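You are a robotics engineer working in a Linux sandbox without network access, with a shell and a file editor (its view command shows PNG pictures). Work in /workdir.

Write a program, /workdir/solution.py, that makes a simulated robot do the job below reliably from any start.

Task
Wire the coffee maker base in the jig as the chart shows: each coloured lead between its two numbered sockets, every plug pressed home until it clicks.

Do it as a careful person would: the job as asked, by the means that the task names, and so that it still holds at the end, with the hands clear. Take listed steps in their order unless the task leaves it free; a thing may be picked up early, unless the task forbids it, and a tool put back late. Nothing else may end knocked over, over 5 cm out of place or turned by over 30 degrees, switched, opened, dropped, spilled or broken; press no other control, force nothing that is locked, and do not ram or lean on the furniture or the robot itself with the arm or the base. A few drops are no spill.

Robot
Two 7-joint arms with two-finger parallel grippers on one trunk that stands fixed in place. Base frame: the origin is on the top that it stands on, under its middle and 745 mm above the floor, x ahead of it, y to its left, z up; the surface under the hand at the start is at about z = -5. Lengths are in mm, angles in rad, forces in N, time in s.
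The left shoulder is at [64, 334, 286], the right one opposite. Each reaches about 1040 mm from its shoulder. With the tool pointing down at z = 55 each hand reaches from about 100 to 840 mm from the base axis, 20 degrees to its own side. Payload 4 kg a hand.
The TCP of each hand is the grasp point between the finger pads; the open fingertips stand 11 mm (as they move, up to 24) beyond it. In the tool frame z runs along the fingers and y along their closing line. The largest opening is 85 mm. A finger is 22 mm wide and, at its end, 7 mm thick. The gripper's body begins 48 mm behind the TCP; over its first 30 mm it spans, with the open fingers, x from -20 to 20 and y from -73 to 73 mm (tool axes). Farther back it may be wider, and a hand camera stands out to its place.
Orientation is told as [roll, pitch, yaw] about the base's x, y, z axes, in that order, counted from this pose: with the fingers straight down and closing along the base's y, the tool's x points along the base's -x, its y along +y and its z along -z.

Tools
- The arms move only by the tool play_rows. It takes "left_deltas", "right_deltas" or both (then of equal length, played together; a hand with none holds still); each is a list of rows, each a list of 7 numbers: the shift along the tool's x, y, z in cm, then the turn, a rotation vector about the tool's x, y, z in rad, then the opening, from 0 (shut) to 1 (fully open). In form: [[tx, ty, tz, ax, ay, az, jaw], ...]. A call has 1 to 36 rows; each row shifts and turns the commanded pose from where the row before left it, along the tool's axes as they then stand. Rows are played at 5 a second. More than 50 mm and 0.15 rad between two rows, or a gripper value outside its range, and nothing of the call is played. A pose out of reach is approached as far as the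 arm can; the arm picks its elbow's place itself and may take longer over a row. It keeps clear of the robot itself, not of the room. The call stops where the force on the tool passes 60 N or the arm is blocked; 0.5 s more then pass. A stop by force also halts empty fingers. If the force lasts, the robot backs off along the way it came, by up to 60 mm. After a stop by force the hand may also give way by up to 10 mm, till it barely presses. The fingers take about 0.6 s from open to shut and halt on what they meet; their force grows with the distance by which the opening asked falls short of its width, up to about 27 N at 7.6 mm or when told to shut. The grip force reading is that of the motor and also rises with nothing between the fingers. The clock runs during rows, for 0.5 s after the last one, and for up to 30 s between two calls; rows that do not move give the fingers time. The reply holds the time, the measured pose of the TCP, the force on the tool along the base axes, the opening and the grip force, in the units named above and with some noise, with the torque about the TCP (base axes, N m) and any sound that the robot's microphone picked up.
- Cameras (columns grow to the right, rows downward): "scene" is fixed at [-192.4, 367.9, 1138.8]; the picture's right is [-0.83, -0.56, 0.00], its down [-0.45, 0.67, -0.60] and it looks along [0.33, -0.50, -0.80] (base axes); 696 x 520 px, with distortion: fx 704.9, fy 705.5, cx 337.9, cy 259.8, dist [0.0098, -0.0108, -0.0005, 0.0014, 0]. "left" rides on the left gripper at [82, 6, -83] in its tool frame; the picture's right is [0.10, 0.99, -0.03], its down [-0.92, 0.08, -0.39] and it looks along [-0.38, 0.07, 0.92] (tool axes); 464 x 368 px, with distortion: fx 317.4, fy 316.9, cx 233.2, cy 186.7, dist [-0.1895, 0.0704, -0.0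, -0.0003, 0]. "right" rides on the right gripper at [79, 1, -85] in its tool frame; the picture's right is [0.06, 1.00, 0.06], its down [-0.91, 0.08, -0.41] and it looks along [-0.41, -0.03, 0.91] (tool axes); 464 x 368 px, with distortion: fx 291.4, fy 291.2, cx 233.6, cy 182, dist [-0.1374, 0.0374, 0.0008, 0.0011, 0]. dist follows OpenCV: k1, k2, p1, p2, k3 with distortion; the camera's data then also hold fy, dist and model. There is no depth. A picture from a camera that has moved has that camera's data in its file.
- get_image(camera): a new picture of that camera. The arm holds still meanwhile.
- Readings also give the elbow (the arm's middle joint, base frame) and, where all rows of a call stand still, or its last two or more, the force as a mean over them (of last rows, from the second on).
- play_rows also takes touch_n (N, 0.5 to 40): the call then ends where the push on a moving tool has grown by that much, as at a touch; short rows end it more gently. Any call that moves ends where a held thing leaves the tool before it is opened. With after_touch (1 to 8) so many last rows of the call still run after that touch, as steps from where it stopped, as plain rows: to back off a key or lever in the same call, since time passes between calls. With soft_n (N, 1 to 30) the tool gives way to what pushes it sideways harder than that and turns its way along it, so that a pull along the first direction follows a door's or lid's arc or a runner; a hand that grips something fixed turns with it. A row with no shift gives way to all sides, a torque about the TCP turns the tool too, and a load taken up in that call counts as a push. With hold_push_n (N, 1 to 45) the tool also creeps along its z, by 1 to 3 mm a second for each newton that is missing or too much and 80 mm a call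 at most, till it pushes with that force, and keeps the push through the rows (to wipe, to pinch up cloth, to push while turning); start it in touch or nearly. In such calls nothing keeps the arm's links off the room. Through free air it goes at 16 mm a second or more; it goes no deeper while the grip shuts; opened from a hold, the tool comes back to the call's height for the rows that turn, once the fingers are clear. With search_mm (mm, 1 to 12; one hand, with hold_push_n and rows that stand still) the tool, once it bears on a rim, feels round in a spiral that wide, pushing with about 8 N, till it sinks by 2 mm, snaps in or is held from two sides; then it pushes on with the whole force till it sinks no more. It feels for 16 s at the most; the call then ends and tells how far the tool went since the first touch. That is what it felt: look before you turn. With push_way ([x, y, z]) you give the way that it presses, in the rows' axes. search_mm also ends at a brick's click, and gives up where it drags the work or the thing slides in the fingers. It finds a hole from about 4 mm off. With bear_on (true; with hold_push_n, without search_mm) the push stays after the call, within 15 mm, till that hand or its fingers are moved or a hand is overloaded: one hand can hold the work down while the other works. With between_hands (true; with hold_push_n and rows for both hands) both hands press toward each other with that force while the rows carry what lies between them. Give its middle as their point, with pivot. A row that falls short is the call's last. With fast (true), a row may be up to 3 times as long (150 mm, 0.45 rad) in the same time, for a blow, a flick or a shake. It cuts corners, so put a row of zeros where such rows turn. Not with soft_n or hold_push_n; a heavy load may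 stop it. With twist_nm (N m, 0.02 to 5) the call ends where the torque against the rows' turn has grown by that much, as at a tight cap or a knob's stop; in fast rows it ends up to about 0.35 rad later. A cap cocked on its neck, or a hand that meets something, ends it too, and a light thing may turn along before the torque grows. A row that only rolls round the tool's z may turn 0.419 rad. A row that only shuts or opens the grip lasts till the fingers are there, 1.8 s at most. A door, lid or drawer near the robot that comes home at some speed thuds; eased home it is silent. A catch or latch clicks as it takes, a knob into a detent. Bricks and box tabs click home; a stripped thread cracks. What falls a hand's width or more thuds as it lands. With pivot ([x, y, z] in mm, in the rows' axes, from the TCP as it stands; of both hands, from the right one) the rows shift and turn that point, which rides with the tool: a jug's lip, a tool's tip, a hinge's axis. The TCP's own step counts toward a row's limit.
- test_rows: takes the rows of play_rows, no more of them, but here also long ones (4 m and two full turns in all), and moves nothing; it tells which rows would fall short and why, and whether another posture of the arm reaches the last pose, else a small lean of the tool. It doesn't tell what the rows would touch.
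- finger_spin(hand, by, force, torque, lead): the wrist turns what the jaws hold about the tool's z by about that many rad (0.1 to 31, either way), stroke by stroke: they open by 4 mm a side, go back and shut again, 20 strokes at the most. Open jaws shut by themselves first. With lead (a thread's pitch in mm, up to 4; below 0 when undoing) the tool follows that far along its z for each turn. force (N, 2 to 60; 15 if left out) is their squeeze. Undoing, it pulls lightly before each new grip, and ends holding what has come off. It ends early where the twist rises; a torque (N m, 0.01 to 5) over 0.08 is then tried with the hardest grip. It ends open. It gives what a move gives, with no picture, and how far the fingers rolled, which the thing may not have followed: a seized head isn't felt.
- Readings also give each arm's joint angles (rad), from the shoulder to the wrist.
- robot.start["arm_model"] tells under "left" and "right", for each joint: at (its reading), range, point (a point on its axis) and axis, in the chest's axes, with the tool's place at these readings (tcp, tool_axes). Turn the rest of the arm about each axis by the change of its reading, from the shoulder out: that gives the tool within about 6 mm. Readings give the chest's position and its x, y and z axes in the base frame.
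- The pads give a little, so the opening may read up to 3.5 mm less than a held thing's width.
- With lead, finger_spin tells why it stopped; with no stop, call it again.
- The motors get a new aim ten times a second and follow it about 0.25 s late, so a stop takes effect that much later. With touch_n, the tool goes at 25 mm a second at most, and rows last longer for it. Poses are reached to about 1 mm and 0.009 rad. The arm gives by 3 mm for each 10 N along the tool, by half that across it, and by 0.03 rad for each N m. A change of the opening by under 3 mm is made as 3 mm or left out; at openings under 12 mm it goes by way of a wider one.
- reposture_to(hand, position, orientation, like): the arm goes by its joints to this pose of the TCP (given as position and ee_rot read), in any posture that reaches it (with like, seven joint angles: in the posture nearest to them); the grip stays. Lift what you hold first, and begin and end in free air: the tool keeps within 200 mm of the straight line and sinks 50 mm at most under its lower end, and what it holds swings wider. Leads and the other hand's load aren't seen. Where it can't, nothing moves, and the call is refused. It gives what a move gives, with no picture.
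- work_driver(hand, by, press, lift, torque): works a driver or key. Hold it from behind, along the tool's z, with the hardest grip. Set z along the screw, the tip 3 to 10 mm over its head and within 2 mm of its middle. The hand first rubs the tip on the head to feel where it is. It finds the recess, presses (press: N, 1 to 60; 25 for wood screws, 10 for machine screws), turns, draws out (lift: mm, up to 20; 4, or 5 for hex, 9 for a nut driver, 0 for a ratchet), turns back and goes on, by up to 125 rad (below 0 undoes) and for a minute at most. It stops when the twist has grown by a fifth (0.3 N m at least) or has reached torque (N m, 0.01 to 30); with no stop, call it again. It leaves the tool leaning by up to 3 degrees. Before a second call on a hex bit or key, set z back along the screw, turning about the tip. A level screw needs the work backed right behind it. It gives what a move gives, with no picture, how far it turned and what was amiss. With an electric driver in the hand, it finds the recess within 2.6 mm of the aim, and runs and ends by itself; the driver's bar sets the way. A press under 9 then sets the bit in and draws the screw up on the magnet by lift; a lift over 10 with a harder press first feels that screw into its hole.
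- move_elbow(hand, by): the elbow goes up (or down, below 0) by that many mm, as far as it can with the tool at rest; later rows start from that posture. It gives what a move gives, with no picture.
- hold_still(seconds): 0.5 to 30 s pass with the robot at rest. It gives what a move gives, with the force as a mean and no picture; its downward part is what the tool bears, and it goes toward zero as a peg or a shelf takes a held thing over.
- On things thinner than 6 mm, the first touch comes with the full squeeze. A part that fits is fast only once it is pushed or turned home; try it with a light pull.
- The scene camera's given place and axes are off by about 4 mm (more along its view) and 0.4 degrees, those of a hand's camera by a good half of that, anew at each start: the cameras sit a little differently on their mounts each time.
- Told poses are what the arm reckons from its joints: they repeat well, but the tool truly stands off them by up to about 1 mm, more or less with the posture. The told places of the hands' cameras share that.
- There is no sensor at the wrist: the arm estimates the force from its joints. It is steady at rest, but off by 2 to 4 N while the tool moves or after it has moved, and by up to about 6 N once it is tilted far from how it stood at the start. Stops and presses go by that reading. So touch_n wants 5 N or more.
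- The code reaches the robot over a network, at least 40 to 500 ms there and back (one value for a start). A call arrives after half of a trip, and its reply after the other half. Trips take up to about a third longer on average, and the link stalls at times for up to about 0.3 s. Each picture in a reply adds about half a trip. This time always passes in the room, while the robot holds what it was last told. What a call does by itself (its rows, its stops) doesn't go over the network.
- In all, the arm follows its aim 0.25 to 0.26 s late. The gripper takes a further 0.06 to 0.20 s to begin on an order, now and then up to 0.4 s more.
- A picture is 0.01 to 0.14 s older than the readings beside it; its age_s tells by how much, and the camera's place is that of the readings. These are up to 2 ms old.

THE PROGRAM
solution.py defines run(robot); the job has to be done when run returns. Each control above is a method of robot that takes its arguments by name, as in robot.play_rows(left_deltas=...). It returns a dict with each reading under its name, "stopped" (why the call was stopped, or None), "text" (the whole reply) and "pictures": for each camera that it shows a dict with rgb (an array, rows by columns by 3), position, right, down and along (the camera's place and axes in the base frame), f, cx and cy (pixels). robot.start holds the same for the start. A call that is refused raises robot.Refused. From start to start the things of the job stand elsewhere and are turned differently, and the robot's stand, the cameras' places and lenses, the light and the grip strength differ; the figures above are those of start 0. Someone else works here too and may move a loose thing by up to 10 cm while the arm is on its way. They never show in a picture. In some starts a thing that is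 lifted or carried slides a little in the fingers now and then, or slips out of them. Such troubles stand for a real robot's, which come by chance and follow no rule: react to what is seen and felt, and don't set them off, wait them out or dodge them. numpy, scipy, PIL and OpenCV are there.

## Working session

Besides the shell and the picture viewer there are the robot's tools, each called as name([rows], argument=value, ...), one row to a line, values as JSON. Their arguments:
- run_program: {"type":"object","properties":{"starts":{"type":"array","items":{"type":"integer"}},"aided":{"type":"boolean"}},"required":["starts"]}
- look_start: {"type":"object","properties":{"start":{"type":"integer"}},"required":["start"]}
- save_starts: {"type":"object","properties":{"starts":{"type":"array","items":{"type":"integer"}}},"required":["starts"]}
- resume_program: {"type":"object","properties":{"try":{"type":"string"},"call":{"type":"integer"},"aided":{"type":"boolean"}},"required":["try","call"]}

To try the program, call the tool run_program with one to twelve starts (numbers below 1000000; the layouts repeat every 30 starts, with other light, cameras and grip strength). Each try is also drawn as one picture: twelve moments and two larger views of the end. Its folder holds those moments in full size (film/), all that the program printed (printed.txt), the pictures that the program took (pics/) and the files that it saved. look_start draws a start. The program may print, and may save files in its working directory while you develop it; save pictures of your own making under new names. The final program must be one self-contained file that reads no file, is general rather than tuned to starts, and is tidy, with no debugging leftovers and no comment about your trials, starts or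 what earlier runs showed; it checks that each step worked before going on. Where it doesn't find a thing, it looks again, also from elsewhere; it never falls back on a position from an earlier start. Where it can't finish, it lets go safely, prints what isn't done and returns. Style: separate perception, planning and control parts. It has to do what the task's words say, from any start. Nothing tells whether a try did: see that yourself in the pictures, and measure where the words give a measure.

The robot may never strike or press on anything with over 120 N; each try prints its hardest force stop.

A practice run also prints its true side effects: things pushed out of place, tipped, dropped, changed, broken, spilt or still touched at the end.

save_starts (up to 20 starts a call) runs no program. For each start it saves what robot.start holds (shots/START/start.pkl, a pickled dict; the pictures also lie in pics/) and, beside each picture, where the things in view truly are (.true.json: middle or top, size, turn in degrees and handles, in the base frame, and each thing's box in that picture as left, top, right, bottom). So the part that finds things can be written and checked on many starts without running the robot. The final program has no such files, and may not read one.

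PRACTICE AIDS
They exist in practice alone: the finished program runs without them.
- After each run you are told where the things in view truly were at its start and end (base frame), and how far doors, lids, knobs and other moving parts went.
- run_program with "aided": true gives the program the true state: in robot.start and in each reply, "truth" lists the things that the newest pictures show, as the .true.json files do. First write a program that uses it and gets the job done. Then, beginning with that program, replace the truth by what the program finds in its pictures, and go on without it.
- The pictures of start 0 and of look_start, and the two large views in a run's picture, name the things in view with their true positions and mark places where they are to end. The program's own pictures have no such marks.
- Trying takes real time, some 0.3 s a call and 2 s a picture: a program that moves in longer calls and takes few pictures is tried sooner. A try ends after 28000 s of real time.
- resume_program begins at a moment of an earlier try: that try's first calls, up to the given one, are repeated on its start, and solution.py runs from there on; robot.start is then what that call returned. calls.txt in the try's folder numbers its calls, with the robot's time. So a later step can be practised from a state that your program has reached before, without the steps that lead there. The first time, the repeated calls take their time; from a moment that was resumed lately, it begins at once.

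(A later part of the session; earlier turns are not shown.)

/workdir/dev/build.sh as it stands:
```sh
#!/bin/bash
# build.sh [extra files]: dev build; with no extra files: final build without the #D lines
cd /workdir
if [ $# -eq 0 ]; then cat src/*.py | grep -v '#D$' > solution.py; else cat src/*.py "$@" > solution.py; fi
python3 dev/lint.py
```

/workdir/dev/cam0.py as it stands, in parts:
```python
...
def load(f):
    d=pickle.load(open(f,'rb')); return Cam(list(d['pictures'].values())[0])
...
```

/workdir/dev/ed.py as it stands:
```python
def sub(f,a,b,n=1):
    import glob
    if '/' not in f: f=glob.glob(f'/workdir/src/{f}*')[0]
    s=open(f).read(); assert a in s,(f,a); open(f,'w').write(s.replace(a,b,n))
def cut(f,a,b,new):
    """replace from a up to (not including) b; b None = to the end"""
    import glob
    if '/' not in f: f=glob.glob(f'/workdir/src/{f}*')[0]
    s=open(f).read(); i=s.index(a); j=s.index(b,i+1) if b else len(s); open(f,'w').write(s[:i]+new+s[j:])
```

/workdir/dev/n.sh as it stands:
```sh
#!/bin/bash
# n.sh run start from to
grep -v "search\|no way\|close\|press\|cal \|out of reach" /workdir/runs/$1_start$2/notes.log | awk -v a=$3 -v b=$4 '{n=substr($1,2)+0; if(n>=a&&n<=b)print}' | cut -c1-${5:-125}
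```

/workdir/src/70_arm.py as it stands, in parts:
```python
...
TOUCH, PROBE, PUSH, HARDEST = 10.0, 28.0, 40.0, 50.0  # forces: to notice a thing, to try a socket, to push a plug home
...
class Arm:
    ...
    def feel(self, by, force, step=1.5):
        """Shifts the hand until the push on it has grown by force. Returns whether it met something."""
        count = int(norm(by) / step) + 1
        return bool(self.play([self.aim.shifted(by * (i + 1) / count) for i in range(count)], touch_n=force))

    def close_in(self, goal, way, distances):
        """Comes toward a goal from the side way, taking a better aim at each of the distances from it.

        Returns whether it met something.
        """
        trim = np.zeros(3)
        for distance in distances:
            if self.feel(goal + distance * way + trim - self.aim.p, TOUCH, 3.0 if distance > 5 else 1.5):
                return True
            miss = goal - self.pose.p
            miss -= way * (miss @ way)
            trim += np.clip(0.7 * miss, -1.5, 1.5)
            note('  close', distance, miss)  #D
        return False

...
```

```bash
cd /workdir && dev/n.sh 020 77 0 800 135 | grep -v "entry\|aim\|measure" | tail -n 90; ls runs/020_start77 | grep -v "^v0"; cat dev/t24.py dev/t20.py
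```

```text
#57 MOVE brown 3.0 l x-71>3 h150 x t0/0 turn52
#64 grip 13.90 13.87 [-0.50 0.50 0.50] [26.3] err[0.4 0.4 1.5] yaw1 tilt0/0
#72 probe [0.00 0.00 -0.64] [0.2 -0.4 -9.7] [-3.3 7.9 24.1] err[0.6 0.0 1.4] yaw1 tilt0/0
#74 in err[0.6 0.4 1.3] yaw1 tilt0/0
#83 MOVE brown 1.7 l x-27>1 h135 x t0/0 turn-28
#90 grip 13.90 13.87 [-1.6 1.9 0.9] [25.9] err[-0.4 0.2 1.5] yaw0 tilt0/0
#98 probe [0.20 -0.20 -0.35] [-0.1 0.2 -10.1] [-3.4 7.2 25.0] err[0.14 0.36 1.04] yaw0 tilt0/0
#100 in err[0.6 0.1 1.2] yaw0 tilt0/0
#109 MOVE red 4.0 l x-72>4 h-135 x t0/0 turn-52
#116 grip 13.90 13.90 [0.40 -0.10 -0.50] [25.5] err[0.45 0.00 -0.61] yaw1 tilt0/1
#124 probe [0.00 0.00 -0.64] [0.4 0.7 -10.7] [-0.9 9.3 18.6] err[1.20 0.95 0.38] yaw0 tilt0/0
#126 in err[0.78 0.35 1.13] yaw0 tilt0/0
#135 MOVE red 2.2 l x-27>5 h-120 x t0/0 turn30
#142 grip 13.90 13.90 [-0.50 0.70 0.80] [25.7] err[0.31 0.48 0.34] yaw1 tilt0/1
#150 probe [0.00 0.00 -0.16] [0.5 0.4 -10.2] [-2.9 5.6 18.1] err[0.25 -0.18 0.83] yaw0 tilt0/0
#152 in err[0.81 0.17 1.07] yaw0 tilt0/0
#176 MOVE blue 3.2 l x27>2 h75 x t0/0 turn-23
#183 grip 13.90 13.87 [0.2 0.1 1.5] [26.0] err[0.5 0.9 1.3] yaw1 tilt0/0
#191 probe [0.00 0.20 -0.08] [-0.3 -0.1 -9.9] [-4.1 6.2 24.2] err[0.43 0.44 1.00] yaw1 tilt0/0
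#193 in err[0.70 0.28 1.06] yaw1 tilt0/0
#222 MOVE blue 24.9 r x65>0 h175 y t14/14 turn-45 s84 to[148.2 116.6]
#229 grip 2.00 13.87 [-0.4 -1.5 1.2] [25.5] err[0.28 0.15 0.19] yaw1 tilt60/61
#234 laid err[41.3 -3.3 0.7] yaw-10 tilt60/62
#247 SETBACK a blue plug is no longer where it was
#269 MOVE blue 22.8 l x110>0 h138 y t0/0 turn-30 s45 to[142.5 193.5]
#276 grip 2.00 13.87 [0.8 0.6 1.5] [25.5] err[1.3 -0.1 0.2] yaw8 tilt91/90
#281 laid err[28.4 -20.7 -0.4] yaw-28 tilt91/90
#292 SETBACK a blue plug is no longer where it was
#313 MOVE blue 9.6 r x119>0 h-162 x t0/61 turn20 at[88.2 174.3 82.0] then 0.0 l x119>6 h75 x t90/0 turn-123
#317 SETBACK a blue plug seems to have been moved
#330 MOVE blue 10.4 r x119>0 h-178 x t2/48 turn0.0 at[42.1 173.0 83.5] then 0.0 l x119>6 h75 x t88/0 turn-107
#337 grip 0.90 13.87 [0.5 -8.7 18.4] [19.5] err[3.7 -0.7 -0.3] yaw117 tilt88/90
#339 SETBACK the fingers missed a blue plug
#346 MOVE green 4.0 r x27>8 h-30 x t0/0 turn54
#353 grip 13.90 13.90 [0.5 -0.3 2.2] [25.8] err[0.2 -0.7 1.3] yaw0 tilt0/0
#361 probe [0.20 0.00 -0.02] [-0.5 -0.0 -9.8] [-0.1 0.0 1.3] err[0.71 -0.37 1.17] yaw-0 tilt0/0
#363 in err[0.76 -0.02 -0.00] yaw0 tilt0/0
#372 MOVE green 2.2 r x72>7 h-30 x t0/0 turn143
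#379 grip 13.90 13.90 [1.6 -1.4 1.2] [25.2] err[0.42 -0.32 1.18] yaw-0 tilt0/0
#387 probe [0.00 0.00 -0.28] [-0.0 -0.6 -9.8] [1.1 -1.6 1.8] err[0.62 -0.98 1.10] yaw-0 tilt0/0
#389 in err[0.46 -0.34 -0.08] yaw0 tilt0/0
#402 unwound right [-1.2 0.2 -0.1 1.4 0.0 1.5 -0.0]
#404 unwound left [0.1 0.2 -0.0 1.4 0.0 1.5 -0.0]
#419 SETBACK no hand can take a blue plug
#436 unwound left [0.0 0.2 -0.1 1.4 0.0 1.5 -0.0]
#437 MOVE blue 34.6 r x114>0 h-176 x t0/0 turn0 s13 to[99.7 240.1]
#444 grip 2.00 13.87 [0.6 0.4 1.3] [25.7] err[-0.8 4.8 0.1] yaw8 tilt89/86
#449 laid err[-0.3 6.4 2.1] yaw21 tilt89/90
#464 MOVE blue 10.2 r x106>0 h-173 x t0/48 turn20 at[87.7 172.8 83.5] then 0.0 l x106>6 h75 x t90/0 turn-112
#471 grip 2.40 13.87 [-3.2 -6.2 16.0] [21.2] err[1.01 0.49 -0.58] yaw34 tilt90/90
#473 SETBACK the fingers missed a blue plug
#487 MOVE blue 11.0 r x108>0 h-173 x t10/44 turn20 at[87.6 172.8 83.5] then 0.0 l x108>6 h75 x t90/0 turn-112
#494 grip 3.20 13.87 [-1.6 -3.3 11.6] [3.6] err[2.0 -0.5 -0.7] yaw-23 tilt90/90
#496 SETBACK the fingers missed a blue plug
#509 MOVE blue 11.9 r x108>0 h-177 x t15/61 turn20 at[87.2 128.0 83.5] then 0.0 l x108>6 h75 x t90/0 turn-108
#516 grip 8.00 13.87 [-2.0 -3.7 11.1] [18.5] err[1.9 -4.1 -1.5] yaw-169 tilt90/96
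#518 SETBACK the fingers missed a blue plug
#531 MOVE blue 12.8 r x114>0 h172 x t0/35 turn0.0 at[41.2 127.0 85.3] then 0.0 l x114>6 h75 x t90/0 turn-97
#538 grip 5.30 13.87 [1.2 0.2 3.0] [25.8] err[-0.66 -0.83 -0.50] yaw-16 tilt90/90
#546 offered (0.61 0.89 [-0.75 -1.08 0.03] err[0.41 -0.73 0.39] yaw18 tilt61/61) err[-0.63 -0.27 0.31] yaw25 tilt62/61
#552 SETBACK a blue plug isn't held out as it should be
#573 MOVE blue 33.3 l x46>0 h76 x t0/0 turn0 s12 to[165.8 53.6]
#580 grip 2.40 13.87 [-0.2 0.9 1.6] [26.3] err[3.8 -0.8 -0.3] yaw9 tilt89/90
#585 laid err[3.2 -2.1 1.0] yaw12 tilt89/90
#598 unwound left [0.0 0.2 -0.1 1.5 0.0 1.5 0.0]
#600 unwound right [-1.3 0.2 -0.2 1.4 0.0 1.5 -0.0]
#609 SETBACK a blue plug is no longer where it was
#631 MOVE blue 12.7 l x195>0 h75 x t7/59 turn-40 at[129.2 94.9 83.5] then 0.0 r x195>0 h105 x t78/20 turn30
#638 grip 6.50 13.87 [-0.1 -1.1 1.7] [25.4] err[-1.8 1.6 0.3] yaw-8 tilt83/85
#646 offered (0.46 1.00 [3.6 -2.4 0.4] err[1.1 1.5 -2.0] yaw-29 tilt44/53) err[-1.4 3.4 1.3] yaw-13 tilt49/53
#648 offered (0.49 1.00 [0.99 -0.38 0.64] err[2.5 0.6 -2.8] yaw-51 tilt40/53) err[1.1 1.5 -2.0] yaw-29 tilt44/53
#653 grip 0.00 13.87 [6.4 -1.9 3.1] [21.4] err[-2.5 -7.4 4.2] yaw-63 tilt40/61
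#660 SETBACK the fingers missed a blue plug
#683 MOVE blue 9.3 l x147>0 h62 x t2/35 turn20 at[128.9 51.4 85.3] then 0.0 r x147>6 h75 x t92/10 turn13
#690 grip 6.50 13.87 [1.1 0.5 5.0] [25.7] err[-0.40 0.05 -0.31] yaw-96 tilt92/90
#698 offered (0.45 1.00 [-0.26 -0.63 0.53] err[-1.1 2.3 -0.8] yaw8 tilt68/68) err[-1.3 2.2 -0.4] yaw-2 tilt62/68
#700 offered (0.28 0.99 [0.39 -0.43 0.20] err[-0.9 2.0 -1.3] yaw-5 tilt65/68) err[-1.1 2.3 -0.8] yaw8 tilt68/68
#705 grip 13.90 13.87 [4.1 1.0 0.5] [26.0] err[0.1 2.0 -1.3] yaw-2 tilt65/68
#717 probe [0.00 0.20 0.12] [-0.1 -0.8 -8.5] [2.1 -0.6 2.0] err[1.0 1.1 -2.8] yaw-1 tilt0/9
#721 in err[0.9 0.8 -2.2] yaw-1 tilt0/2
calls.log
calls.txt
film
film.png
notes.log
pics
printed.txt
solution.py
# crops round a point: t24.py run x y z from to [more groups]
exec(open('/workdir/dev/common.py').read())
a=sys.argv[1:]; ims=[]; HALF=float(__import__('os').environ.get('H',32))
for i in range(0,len(a),6):
    P=np.array(a[i+1:i+4],float); row=[]
    for f in sorted(glob.glob(f'/workdir/runs/{a[i]}/v*.pkl')):
        n=int(f[-8:-4])
        if int(a[i+4])<=n<=int(a[i+5]):
            x=pickle.load(open(f,'rb')); m=Mount(); m.twist=x['twist']; v=View(x['pic'],m,Pose(x['p'],x['R']),x['w'])
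            px=v.project(P)
            if not(0<px[0]<464 and 0<px[1]<368): continue
            fr=Pose(P,swing(v.pose.R[:,2],unit(P-v.pose.p))@v.pose.R)
            im=np.ascontiguousarray((255*(sample(v.rgb,v.project(plane_grid(fr,HALF,HALF,HALF/100)))/255.)**.75).astype(np.uint8)); cv2.putText(im,str(n),(2,14),0,.5,(255,255,0),1); row.append((norm(P-v.pose.p)+300*unit(v.pose.p-P)[2]+200*(not v.shows(P)),n,im))
    row=[r[2] for r in sorted(sorted(row,key=lambda r:r[0])[:6],key=lambda r:r[1])]; ims+=row+[np.zeros_like(row[0])]*(6-len(row))
save('m1',mont(ims,6,1))
exec(open('/workdir/dev/common.py').read())
a=sys.argv[1:]; ims=[]
for i in range(0,len(a),3):
    for f in sorted(glob.glob(f'/workdir/runs/{a[i]}/v*.pkl')):
        n=int(f[-8:-4])
        if int(a[i+1])<=n<=int(a[i+2]):
            im=np.ascontiguousarray(pickle.load(open(f,'rb'))['pic']['rgb']); cv2.putText(im,str(n),(4,24),0,.8,(255,255,0),2); ims.append(im)
save('m1',mont(ims,min(len(ims),3 if len(ims)<=6 else 4),.8 if len(ims)<=6 else .65))
```

```bash
cd /workdir && awk '{n=substr($1,2)+0; if(n>=705)print}' runs/020_start77/calls.log | cut -c1-260 | sed 's/ q\[[^]]*\]//' | head -20; OMP_NUM_THREADS=1 python3 dev/t20.py 020_start77 698 734; ls runs/020_start77/film
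```

```text
#705 1789s t=1357.0 play_rows right 2  p[455.0, -95.9, 91.0] F[4.1, 1.0, 0.5] w13.9 
#706 1793s t=1358.5 play_rows left 2  p[436.8, -62.0, 109.4] F[-0.6, -1.9, 1.9] w13.9 
#707 1797s t=1360.8 play_rows left 7  p[390.8, -64.5, 174.4] F[0.3, -1.3, 0.7] w13.9 
#708 1797s t=1360.8 test_rows left 18  
#709 1801s t=1365.0 play_rows left 16  p[437.0, 292.2, 380.4] F[-1.2, -0.2, 0.6] w13.9 
#710 1802s t=1365.0 test_rows right 9  
#711 1807s t=1368.5 play_rows right 12 {'touch_n': 13.0} p[454.9, -95.3, 139.8] F[3.5, 0.3, -0.7] w13.9 
#712 1826s t=1376.5 play_rows right 36 {'touch_n': 13.0} p[353.7, -226.5, 125.7] F[2.4, 0.7, 0.5] w13.9 
#713 1826s t=1376.5 get_image None 0 {'camera': 'right'} 
#714 1834s t=1380.3 play_rows right 13 {'touch_n': 10.0} p[354.4, -226.2, 87.9] F[1.5, -0.3, 0.8] w13.9 
#715 1836s t=1381.7 play_rows right 3 {'touch_n': 10.0} p[354.6, -226.3, 84.0] F[1.5, -0.2, 0.7] w13.9 
#716 1839s t=1383.0 play_rows right 3 {'touch_n': 10.0} p[354.9, -226.8, 80.3] F[2.6, 0.8, -0.7] w13.9 
#717 1846s t=1386.7 play_rows right 15 {'touch_n': 28.0} p[355.0, -227.5, 71.6] F[2.1, -0.6, 2.0] w13.9 ["stopped in row 14 (right hand): the force on the tool changed by as much as was asked; the commanded pose 
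#718 1847s t=1387.7 play_rows right 1  p[354.9, -227.4, 71.6] F[4.1, -1.3, 1.2] w13.9 
#719 1853s t=1391.0 play_rows right 17 {'touch_n': 38.8} p[355.2, -227.2, 70.9] F[2.4, 0.5, 1.5] w13.9 ["stopped in row 12 (right hand): the force on the tool changed by as much as was asked; the commanded pose no
#720 1854s t=1392.2 play_rows right 2  p[355.1, -227.4, 70.8] F[2.1, -0.2, 11.7] w13.9 
#721 1864s t=1397.3 play_rows right 26 {'touch_n': 38.3} p[355.6, -226.6, 67.9] F[1.2, 1.6, 5.8] w13.9 ['heard: snap', "stopped in row 22 (right hand): the force on the tool changed by as much as was asked; the co
#722 1868s t=1399.1 play_rows right 2  p[355.5, -226.6, 67.9] F[0.8, -0.5, 1.6] w21.6 
#723 1870s t=1400.8 play_rows right 5  p[353.8, -227.0, 113.7] F[-0.7, -1.1, -0.8] w21.9 
#724 1870s t=1400.8 test_rows right 9  
00_0s.png
01_43s.png
02_99s.png
03_146s.png
04_234s.png
05_330s.png
06_516s.png
07_713s.png
08_882s.png
09_1032s.png
10_1272s.png
11_1416s.png
```

View /workdir/dev/m1.png

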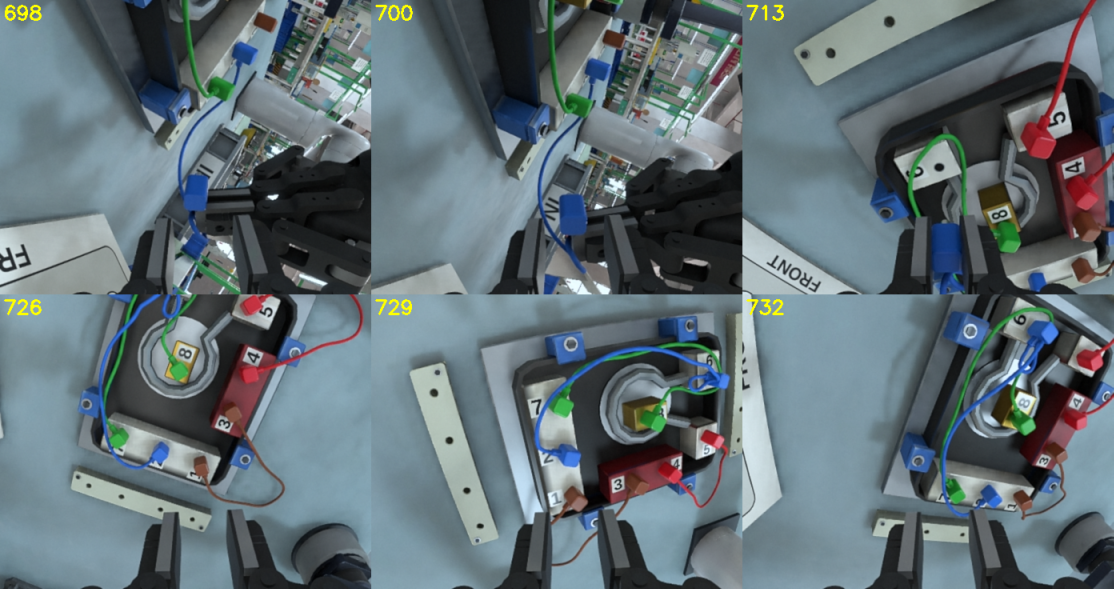

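```bash
cd /workdir && awk '{n=substr($1,2)+0; if((n>=331&&n<=338)||(n>=465&&n<=472))print}' runs/020_start77/calls.log | cut -c1-200 | sed 's/ q\[[^]]*\]//' | head -20; dev/n.sh 020 77 300 540 | grep "measure\|entry"; python3 - <<'E'
import pickle,glob
for n in (333,467,490,512):
    x=pickle.load(open(f'/workdir/runs/020_start77/v{n:04d}.pkl','rb'))
    print(n,x['jig'].round(2),[ (t['centre'],t['tilt']) for t in x['truth'] if t['name']=='blue plug'])
E
```

```text
#331 775s t=610.1 play_rows right 7  p[383.6, 121.4, 114.7] F[0.2, -0.6, 1.0] w13.3 
#332 778s t=612.1 play_rows right 6  p[383.2, 121.5, 50.0] F[0.6, -0.7, -0.4] w13.3 
#333 779s t=612.1 get_image None 0 {'camera': 'right'} 
#334 783s t=614.2 play_rows right 5 {'touch_n': 10.0} p[383.0, 122.4, 37.4] F[1.4, -0.1, 1.3] w13.3 
#335 788s t=616.4 play_rows right 7 {'touch_n': 10.0} p[384.3, 122.6, 32.6] F[0.1, -0.1, 7.6] w13.3 
#336 791s t=618.0 play_rows right 4 {'touch_n': 10.0} p[384.5, 122.6, 32.5] F[-0.3, -1.0, 16.2] w13.3 
#337 795s t=619.4 play_rows right 2  p[385.3, 118.5, 32.1] F[0.5, -8.7, 18.4] w0.9 
#338 799s t=621.3 play_rows right 2  p[385.2, 118.7, 32.1] F[1.8, -1.9, 0.4] w12.8 
#465 1078s t=879.9 play_rows right 23  p[372.0, 113.2, 114.1] F[0.4, -2.0, -0.2] w12.8 
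#466 1079s t=881.9 play_rows right 6  p[372.4, 113.4, 48.3] F[0.6, -0.7, 2.1] w12.8 
#467 1080s t=881.9 get_image None 0 {'camera': 'right'} 
#468 1082s t=884.0 play_rows right 4 {'touch_n': 10.0} p[372.0, 113.9, 36.2] F[0.7, -1.0, 0.9] w12.8 
#469 1086s t=886.2 play_rows right 7 {'touch_n': 10.0} p[371.9, 114.2, 31.0] F[-0.9, -2.2, 7.3] w13.3 
#470 1089s t=887.7 play_rows right 4 {'touch_n': 10.0} p[371.8, 114.1, 30.8] F[-1.8, -2.3, 14.8] w13.3 
#471 1091s t=889.1 play_rows right 2  p[371.3, 112.4, 30.6] F[-3.2, -6.2, 16.0] w2.4 
#472 1095s t=890.9 play_rows right 2  p[371.4, 112.0, 30.8] F[1.1, -0.5, -0.1] w13.3 
#310 measure left 4 0.27 0.13 4.00 err[0.62 -0.50 0.80] yaw120 tilt90/90
#316 entry (0.22 1.00 [-4.0 0.6 -0.7] 0.28) err[3.6 -0.5 -0.2] yaw-114 tilt90/90
#329 measure right 4 0.29 0.15 4.00 err[0.66 -0.69 0.65] yaw35 tilt88/90
#345 measure right 2 0.17 1.00 2.00 err[0.2 -0.7 1.3] yaw-1 tilt0/0
#349 entry (0.11 1.00 [0.05 0.05 0.26] 0.01) err[0.2 -0.7 1.3] yaw-1 tilt0/0
#371 measure right 2 0.20 1.00 2.00 err[0.42 -0.32 1.17] yaw-0 tilt0/0
#375 entry (0.10 1.00 [0.69 0.07 -0.36] 0.01) err[0.42 -0.32 1.18] yaw-0 tilt0/0
#419 measure left 5 0.45 0.10 4.00 err[-0.93 0.75 0.10] yaw-1 tilt89/88
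#434 measure left 5 0.47 0.09 4.00 err[-0.77 0.79 0.13] yaw-1 tilt89/88
#440 entry (0.42 1.00 [1.0 1.9 0.5] 0.13) err[-0.77 0.79 0.13] yaw-1 tilt89/88
#463 measure right 4 0.34 0.14 4.00 err[1.01 -0.51 0.42] yaw-28 tilt90/90
#467 entry (0.21 1.00 [0.13 0.25 0.62] 0.01) err[1.01 -0.51 0.42] yaw-28 tilt90/90
#486 measure right 4 0.35 0.14 4.00 err[1.02 -0.53 0.32] yaw-66 tilt90/90
#508 measure right 4 0.30 0.14 4.00 err[0.93 -1.10 0.52] yaw136 tilt90/90
#512 entry (0.24 1.00 [0.45 -0.05 0.17] 0.06) err[0.93 -1.10 0.52] yaw136 tilt90/90
#530 measure right 4 0.38 0.14 4.00 err[0.34 -0.83 0.50] yaw-44 tilt90/90
333 [ 3.1390e+02 -1.3927e+02 -4.5600e+00  1.2000e-01  9.9000e-01] [([305.0, -57.0, 45.0], 0), ([395.0, 121.0, 2.0], 90)]
467 [ 3.1397e+02 -1.3930e+02 -4.7400e+00  1.2000e-01  9.9000e-01] [([305.0, -57.0, 45.0], 0), ([385.0, 108.0, 1.0], 90)]
490 [ 3.1397e+02 -1.3930e+02 -4.7400e+00  1.2000e-01  9.9000e-01] [([305.0, -57.0, 45.0], 0), ([388.0, 106.0, 1.0], 90)]
512 [ 3.1397e+02 -1.3930e+02 -4.7400e+00  1.2000e-01  9.9000e-01] [([305.0, -57.0, 45.0], 0), ([388.0, 105.0, 1.0], 90)]
```

```bash
cd /workdir && OMP_NUM_THREADS=1 H=36 python3 dev/t24.py 020_start77 395 121 2 318 334 020_start77 385 108 1 450 468 020_start77 388 105 1 497 513
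```

```text
(no output)
```

View /workdir/dev/m1.png

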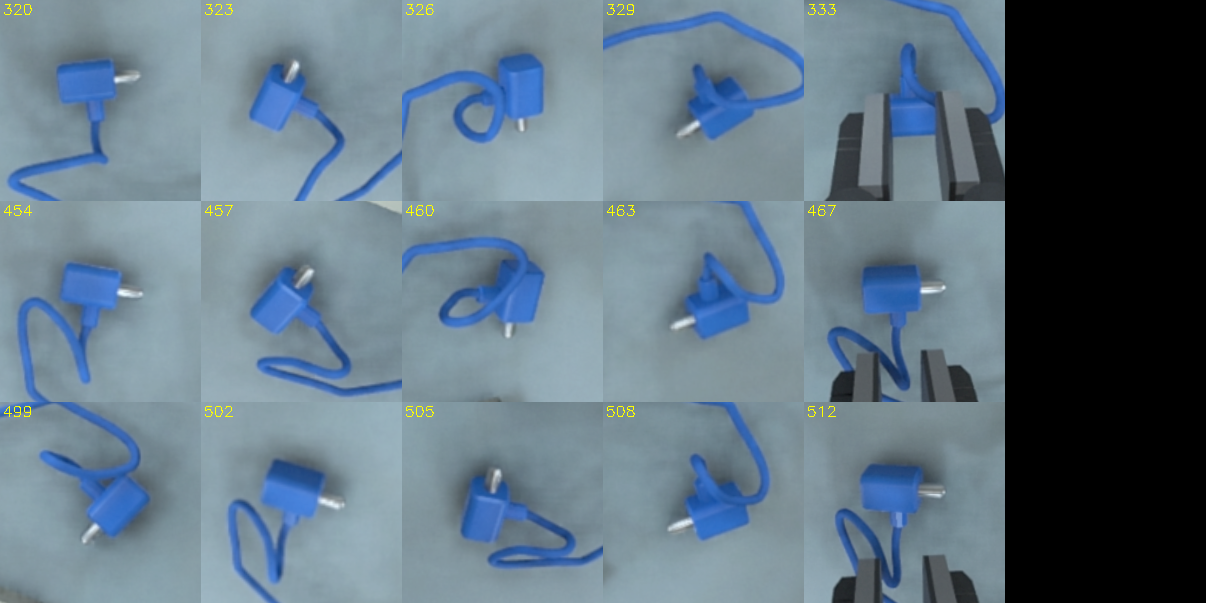

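```bash
cd /workdir && ls runs/020_start77/v*.pkl | sed 's/.*v0//;s/.pkl//' | tr '\n' ' ' | cut -c1-400; OMP_NUM_THREADS=1 python3 dev/t20.py 020_start77 155 168 020_start77 196 206 020_start77 225 225 020_start77 238 241 020_start77 284 285
```

```text
007 010 013 016 019 022 027 030 033 036 039 042 045 048 053 056 060 068 079 082 086 094 105 108 112 120 131 134 138 146 157 160 163 166 169 172 175 179 187 198 201 204 207 225 241 244 247 250 253 256 259 262 265 268 272 286 289 292 295 298 301 304 307 310 316 320 323 326 329 333 342 345 349 357 368 371 375 383 394 397 400 407 410 413 416 419 422 425 428 431 434 440 454 457 460 463 467 476 479 482 
```

View /workdir/dev/m1.png

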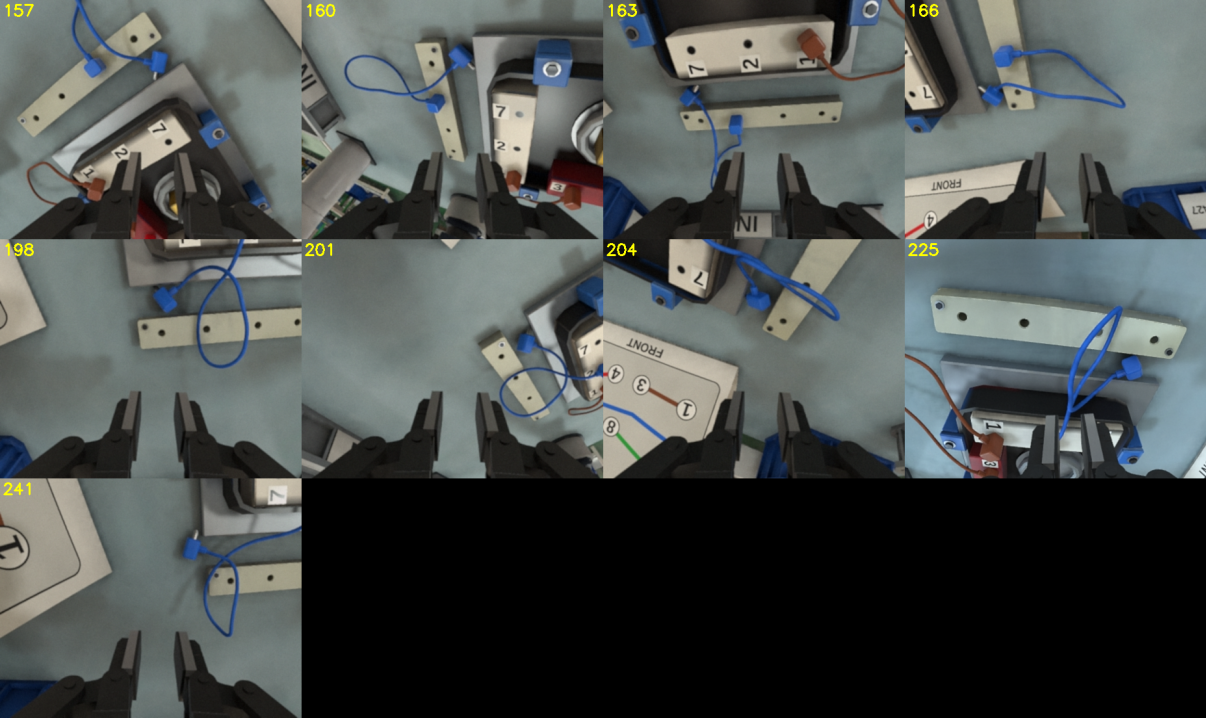

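```bash
cd /workdir && for s in "60 325 345" "72 245 262" "70 296 314"; do set -- $s; echo "== $1"; dev/n.sh 020 $1 $2 $3 150; awk -v a=$(($3-8)) -v b=$3 '{n=substr($1,2)+0; if(n>=a&&n<=b)print}' runs/020_start$1/calls.log | cut -c1-330 | sed 's/ [0-9]*s t=[0-9.]*//'; done
```

```text
== 60
#330 measure left 4 0.23 0.19 3.75 err[0.00 -0.60 1.05] yaw74 tilt92/90
#331 MOVE brown 9.3 l x-14>0 h105 y t42/50 turn-58
#334 entry (0.08 1.00 [-0.58 0.17 0.32] 0.01) err[0.01 -0.60 1.05] yaw74 tilt92/90
#338 grip 14.30 14.48 [0.6 3.0 0.5] [62.5] err[0.01 -0.60 1.05] yaw168 tilt92/90
#337 play_rows left 4 {'touch_n': 10.0} p[264.6, -6.8, 40.3] F[0.7, 2.9, 0.4] w27.9 q[0.65, 0.78, 0.22, 2.35, -1.7, 0.87, 3.06] 
#338 play_rows left 2  p[264.5, -6.8, 40.2] F[0.6, 3.0, 0.5] w14.3 q[0.65, 0.78, 0.22, 2.35, -1.7, 0.87, 3.06] 
#339 test_rows left 10  ["left hand would fall short: row 7 (row 7: the arm would meet the robot's body; short by 2.0 mm and 0.087 rad; another posture of the arm reaches the last pose)"]
#340 play_rows left 6 {'touch_n': 10.0} p[264.7, -6.9, 40.0] F[1.8, 1.6, 0.0] w14.3 q[0.73, 0.8, 0.34, 2.35, -1.7, 0.96, 3.05] ["stopped in row 3 (left hand): the force on the tool changed by as much as was asked; the commanded pose now lies on the row's line, as far along as the tool got"]
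#341 play_rows left 2  p[264.7, -6.8, 39.9] F[1.8, 1.7, -0.1] w22.0 q[0.73, 0.8, 0.34, 2.35, -1.7, 0.96, 3.05] 
#342 play_rows left 6  p[264.8, -6.0, 115.4] F[2.0, 2.2, -2.7] w22.0 q[0.75, 0.55, 0.36, 2.33, -1.45, 0.92, 2.74] 
#343 test_rows left 10  
#344 play_rows left 12  p[322.7, -22.4, 185.7] F[1.4, 0.4, 0.0] w22.0 q[1.02, 0.58, 0.39, 1.54, -0.41, 1.32, 2.63] 
#345 get_image None 0 {'camera': 'left'} 
== 72
#245 measure right 4 0.25 0.14 3.84 err[0.90 -0.46 1.12] yaw0 tilt90/90
#246 MOVE brown 13.8 r x-23>0 h-180 x t34/53 turn60 at[-2.7 127.9 83.5] then 0.0 l x-23>0 h105 x t94/10 turn-75
#253 grip 6.10 14.23 [-0.9 -0.7 2.5] [59.1] err[-0.10 -0.46 1.12] yaw0 tilt90/90
#254 test_rows right 14  ['right hand would fall short: row 6, 7, 8, 9, 10, 11, 12, 13, 14 (row 6: joint 7 at its end (1 is at the shoulder); short by 3.0 mm and 0.122 rad; another posture of the arm reaches the last pose)']
#255 test_rows right 14  ['right hand would fall short: row 6, 7, 8, 9, 10, 11, 12, 13, 14 (row 6: joint 7 at its end (1 is at the shoulder); short by 3.0 mm and 0.122 rad; another posture of the arm reaches the last pose)']
#256 test_rows right 14  ['right hand would fall short: row 6, 7, 8, 9, 10, 11, 12, 13, 14 (row 6: joint 7 at its end (1 is at the shoulder); short by 3.0 mm and 0.122 rad; another posture of the arm reaches the last pose)']
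#257 test_rows right 14  ['right hand would fall short: row 6 (row 6: joint 7 at its end (1 is at the shoulder); short by 1.0 mm and 0.052 rad; another posture of the arm reaches the last pose)']
#258 play_rows right 4 {'touch_n': 10.0} p[214.0, 17.6, 29.9] F[-1.3, 0.5, 0.3] w6.1 q[1.05, 0.75, 0.36, 2.53, -2.15, 0.85, 3.04] ["stopped in row 3 (right hand): the force on the tool changed by as much as was asked; the commanded pose now lies on the row's line, as far along as the tool got"]
#259 play_rows right 2  p[214.1, 17.4, 29.7] F[-1.5, 0.3, -0.4] w14.1 q[1.05, 0.75, 0.36, 2.53, -2.15, 0.85, 3.04] 
#260 play_rows right 7  p[213.6, 17.9, 113.1] F[-0.9, -1.1, -3.6] w14.1 q[1.02, 0.41, 0.3, 2.48, -1.77, 0.59, 2.6] 
#261 test_rows right 13  
#262 play_rows right 17  p[240.3, 59.4, 203.7] F[-1.0, 0.8, -2.2] w14.1 q[1.37, 0.4, 0.33, 1.73, -0.14, 1.04, 2.67] 
== 70
#297 measure right 4 0.18 0.19 3.98 err[-0.62 -0.37 0.48] yaw4 tilt91/90
#298 MOVE red 9.3 r x-14>0 h-126 x t18/61 turn40 at[7.1 -137.6 83.5] then 0.0 l x-14>5 h-120 x t91/0 turn6
#301 entry (0.21 1.00 [0.31 0.07 0.00] 0.07) err[-0.62 -0.37 0.48] yaw4 tilt91/90
#305 grip 6.10 13.15 [0.50 -0.10 -0.50] [26.6] err[0.38 -0.37 0.48] yaw12 tilt91/89
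#313 SETBACK the left hand can't get to the other one
#306 test_rows right 12  
#307 play_rows right 17 {'touch_n': 13.0} p[310.2, -354.0, 100.4] F[0.8, 0.1, -2.4] w6.1 q[-0.44, 0.43, -0.17, 2.21, -0.15, 0.77, 0.42] 
#308 play_rows right 25 {'touch_n': 13.0} p[340.5, -304.8, 101.9] F[2.4, 0.1, 0.4] w6.1 q[-0.71, 1.06, -0.56, 1.67, -0.1, 1.41, 1.35] 
#309 play_rows right 3  p[340.2, -304.9, 89.7] F[2.8, 0.0, 0.7] w6.1 q[-0.7, 1.08, -0.56, 1.67, -0.09, 1.39, 1.36] 
#310 test_rows left 27  ["left hand would fall short: row 26, 27 (row 26: the arm would meet the robot's body; short by 9.0 mm and 0.052 rad; another posture of the arm reaches the last pose)"]
#311 play_rows right 18 {'touch_n': 10.0} p[341.3, -304.9, 34.9] F[1.0, -0.3, 1.0] w6.1 q[-0.68, 1.2, -0.52, 1.64, -0.05, 1.32, 1.39] ["stopped in row 17 (right hand): the force on the tool changed by as much as was asked; the commanded pose now lies on the row's line, as far along as the tool got"]
#312 play_rows right 2  p[340.9, -305.0, 36.2] F[0.0, 0.3, 3.0] w14.1 q[-0.68, 1.19, -0.52, 1.63, -0.05, 1.33, 1.39] 
#313 play_rows right 7  p[341.2, -305.8, 122.5] F[2.1, 0.7, -1.4] w14.1 q[-0.71, 1.02, -0.58, 1.67, -0.11, 1.45, 1.34] 
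#314 test_rows right 6  
```

```bash
cd /workdir && python3 - <<'E'
exec(open('dev/ed.py').read())
sub('70',"""        trim = np.zeros(3)
        for distance in distances:
            if self.feel(goal + distance * way + trim - self.aim.p, TOUCH, 3.0 if distance > 5 else 1.5):
                return True
""","""        trim, unloaded = np.zeros(3), self.force
        for distance in distances:
            if (self.feel(goal + distance * way + trim - self.aim.p, TOUCH, 3.0 if distance > 5 else 1.5)
                    or (self.force - unloaded) @ way > TOUCH):
                return True
""")
E
dev/build.sh dev/hooks.py
```

```text
(no output)
```

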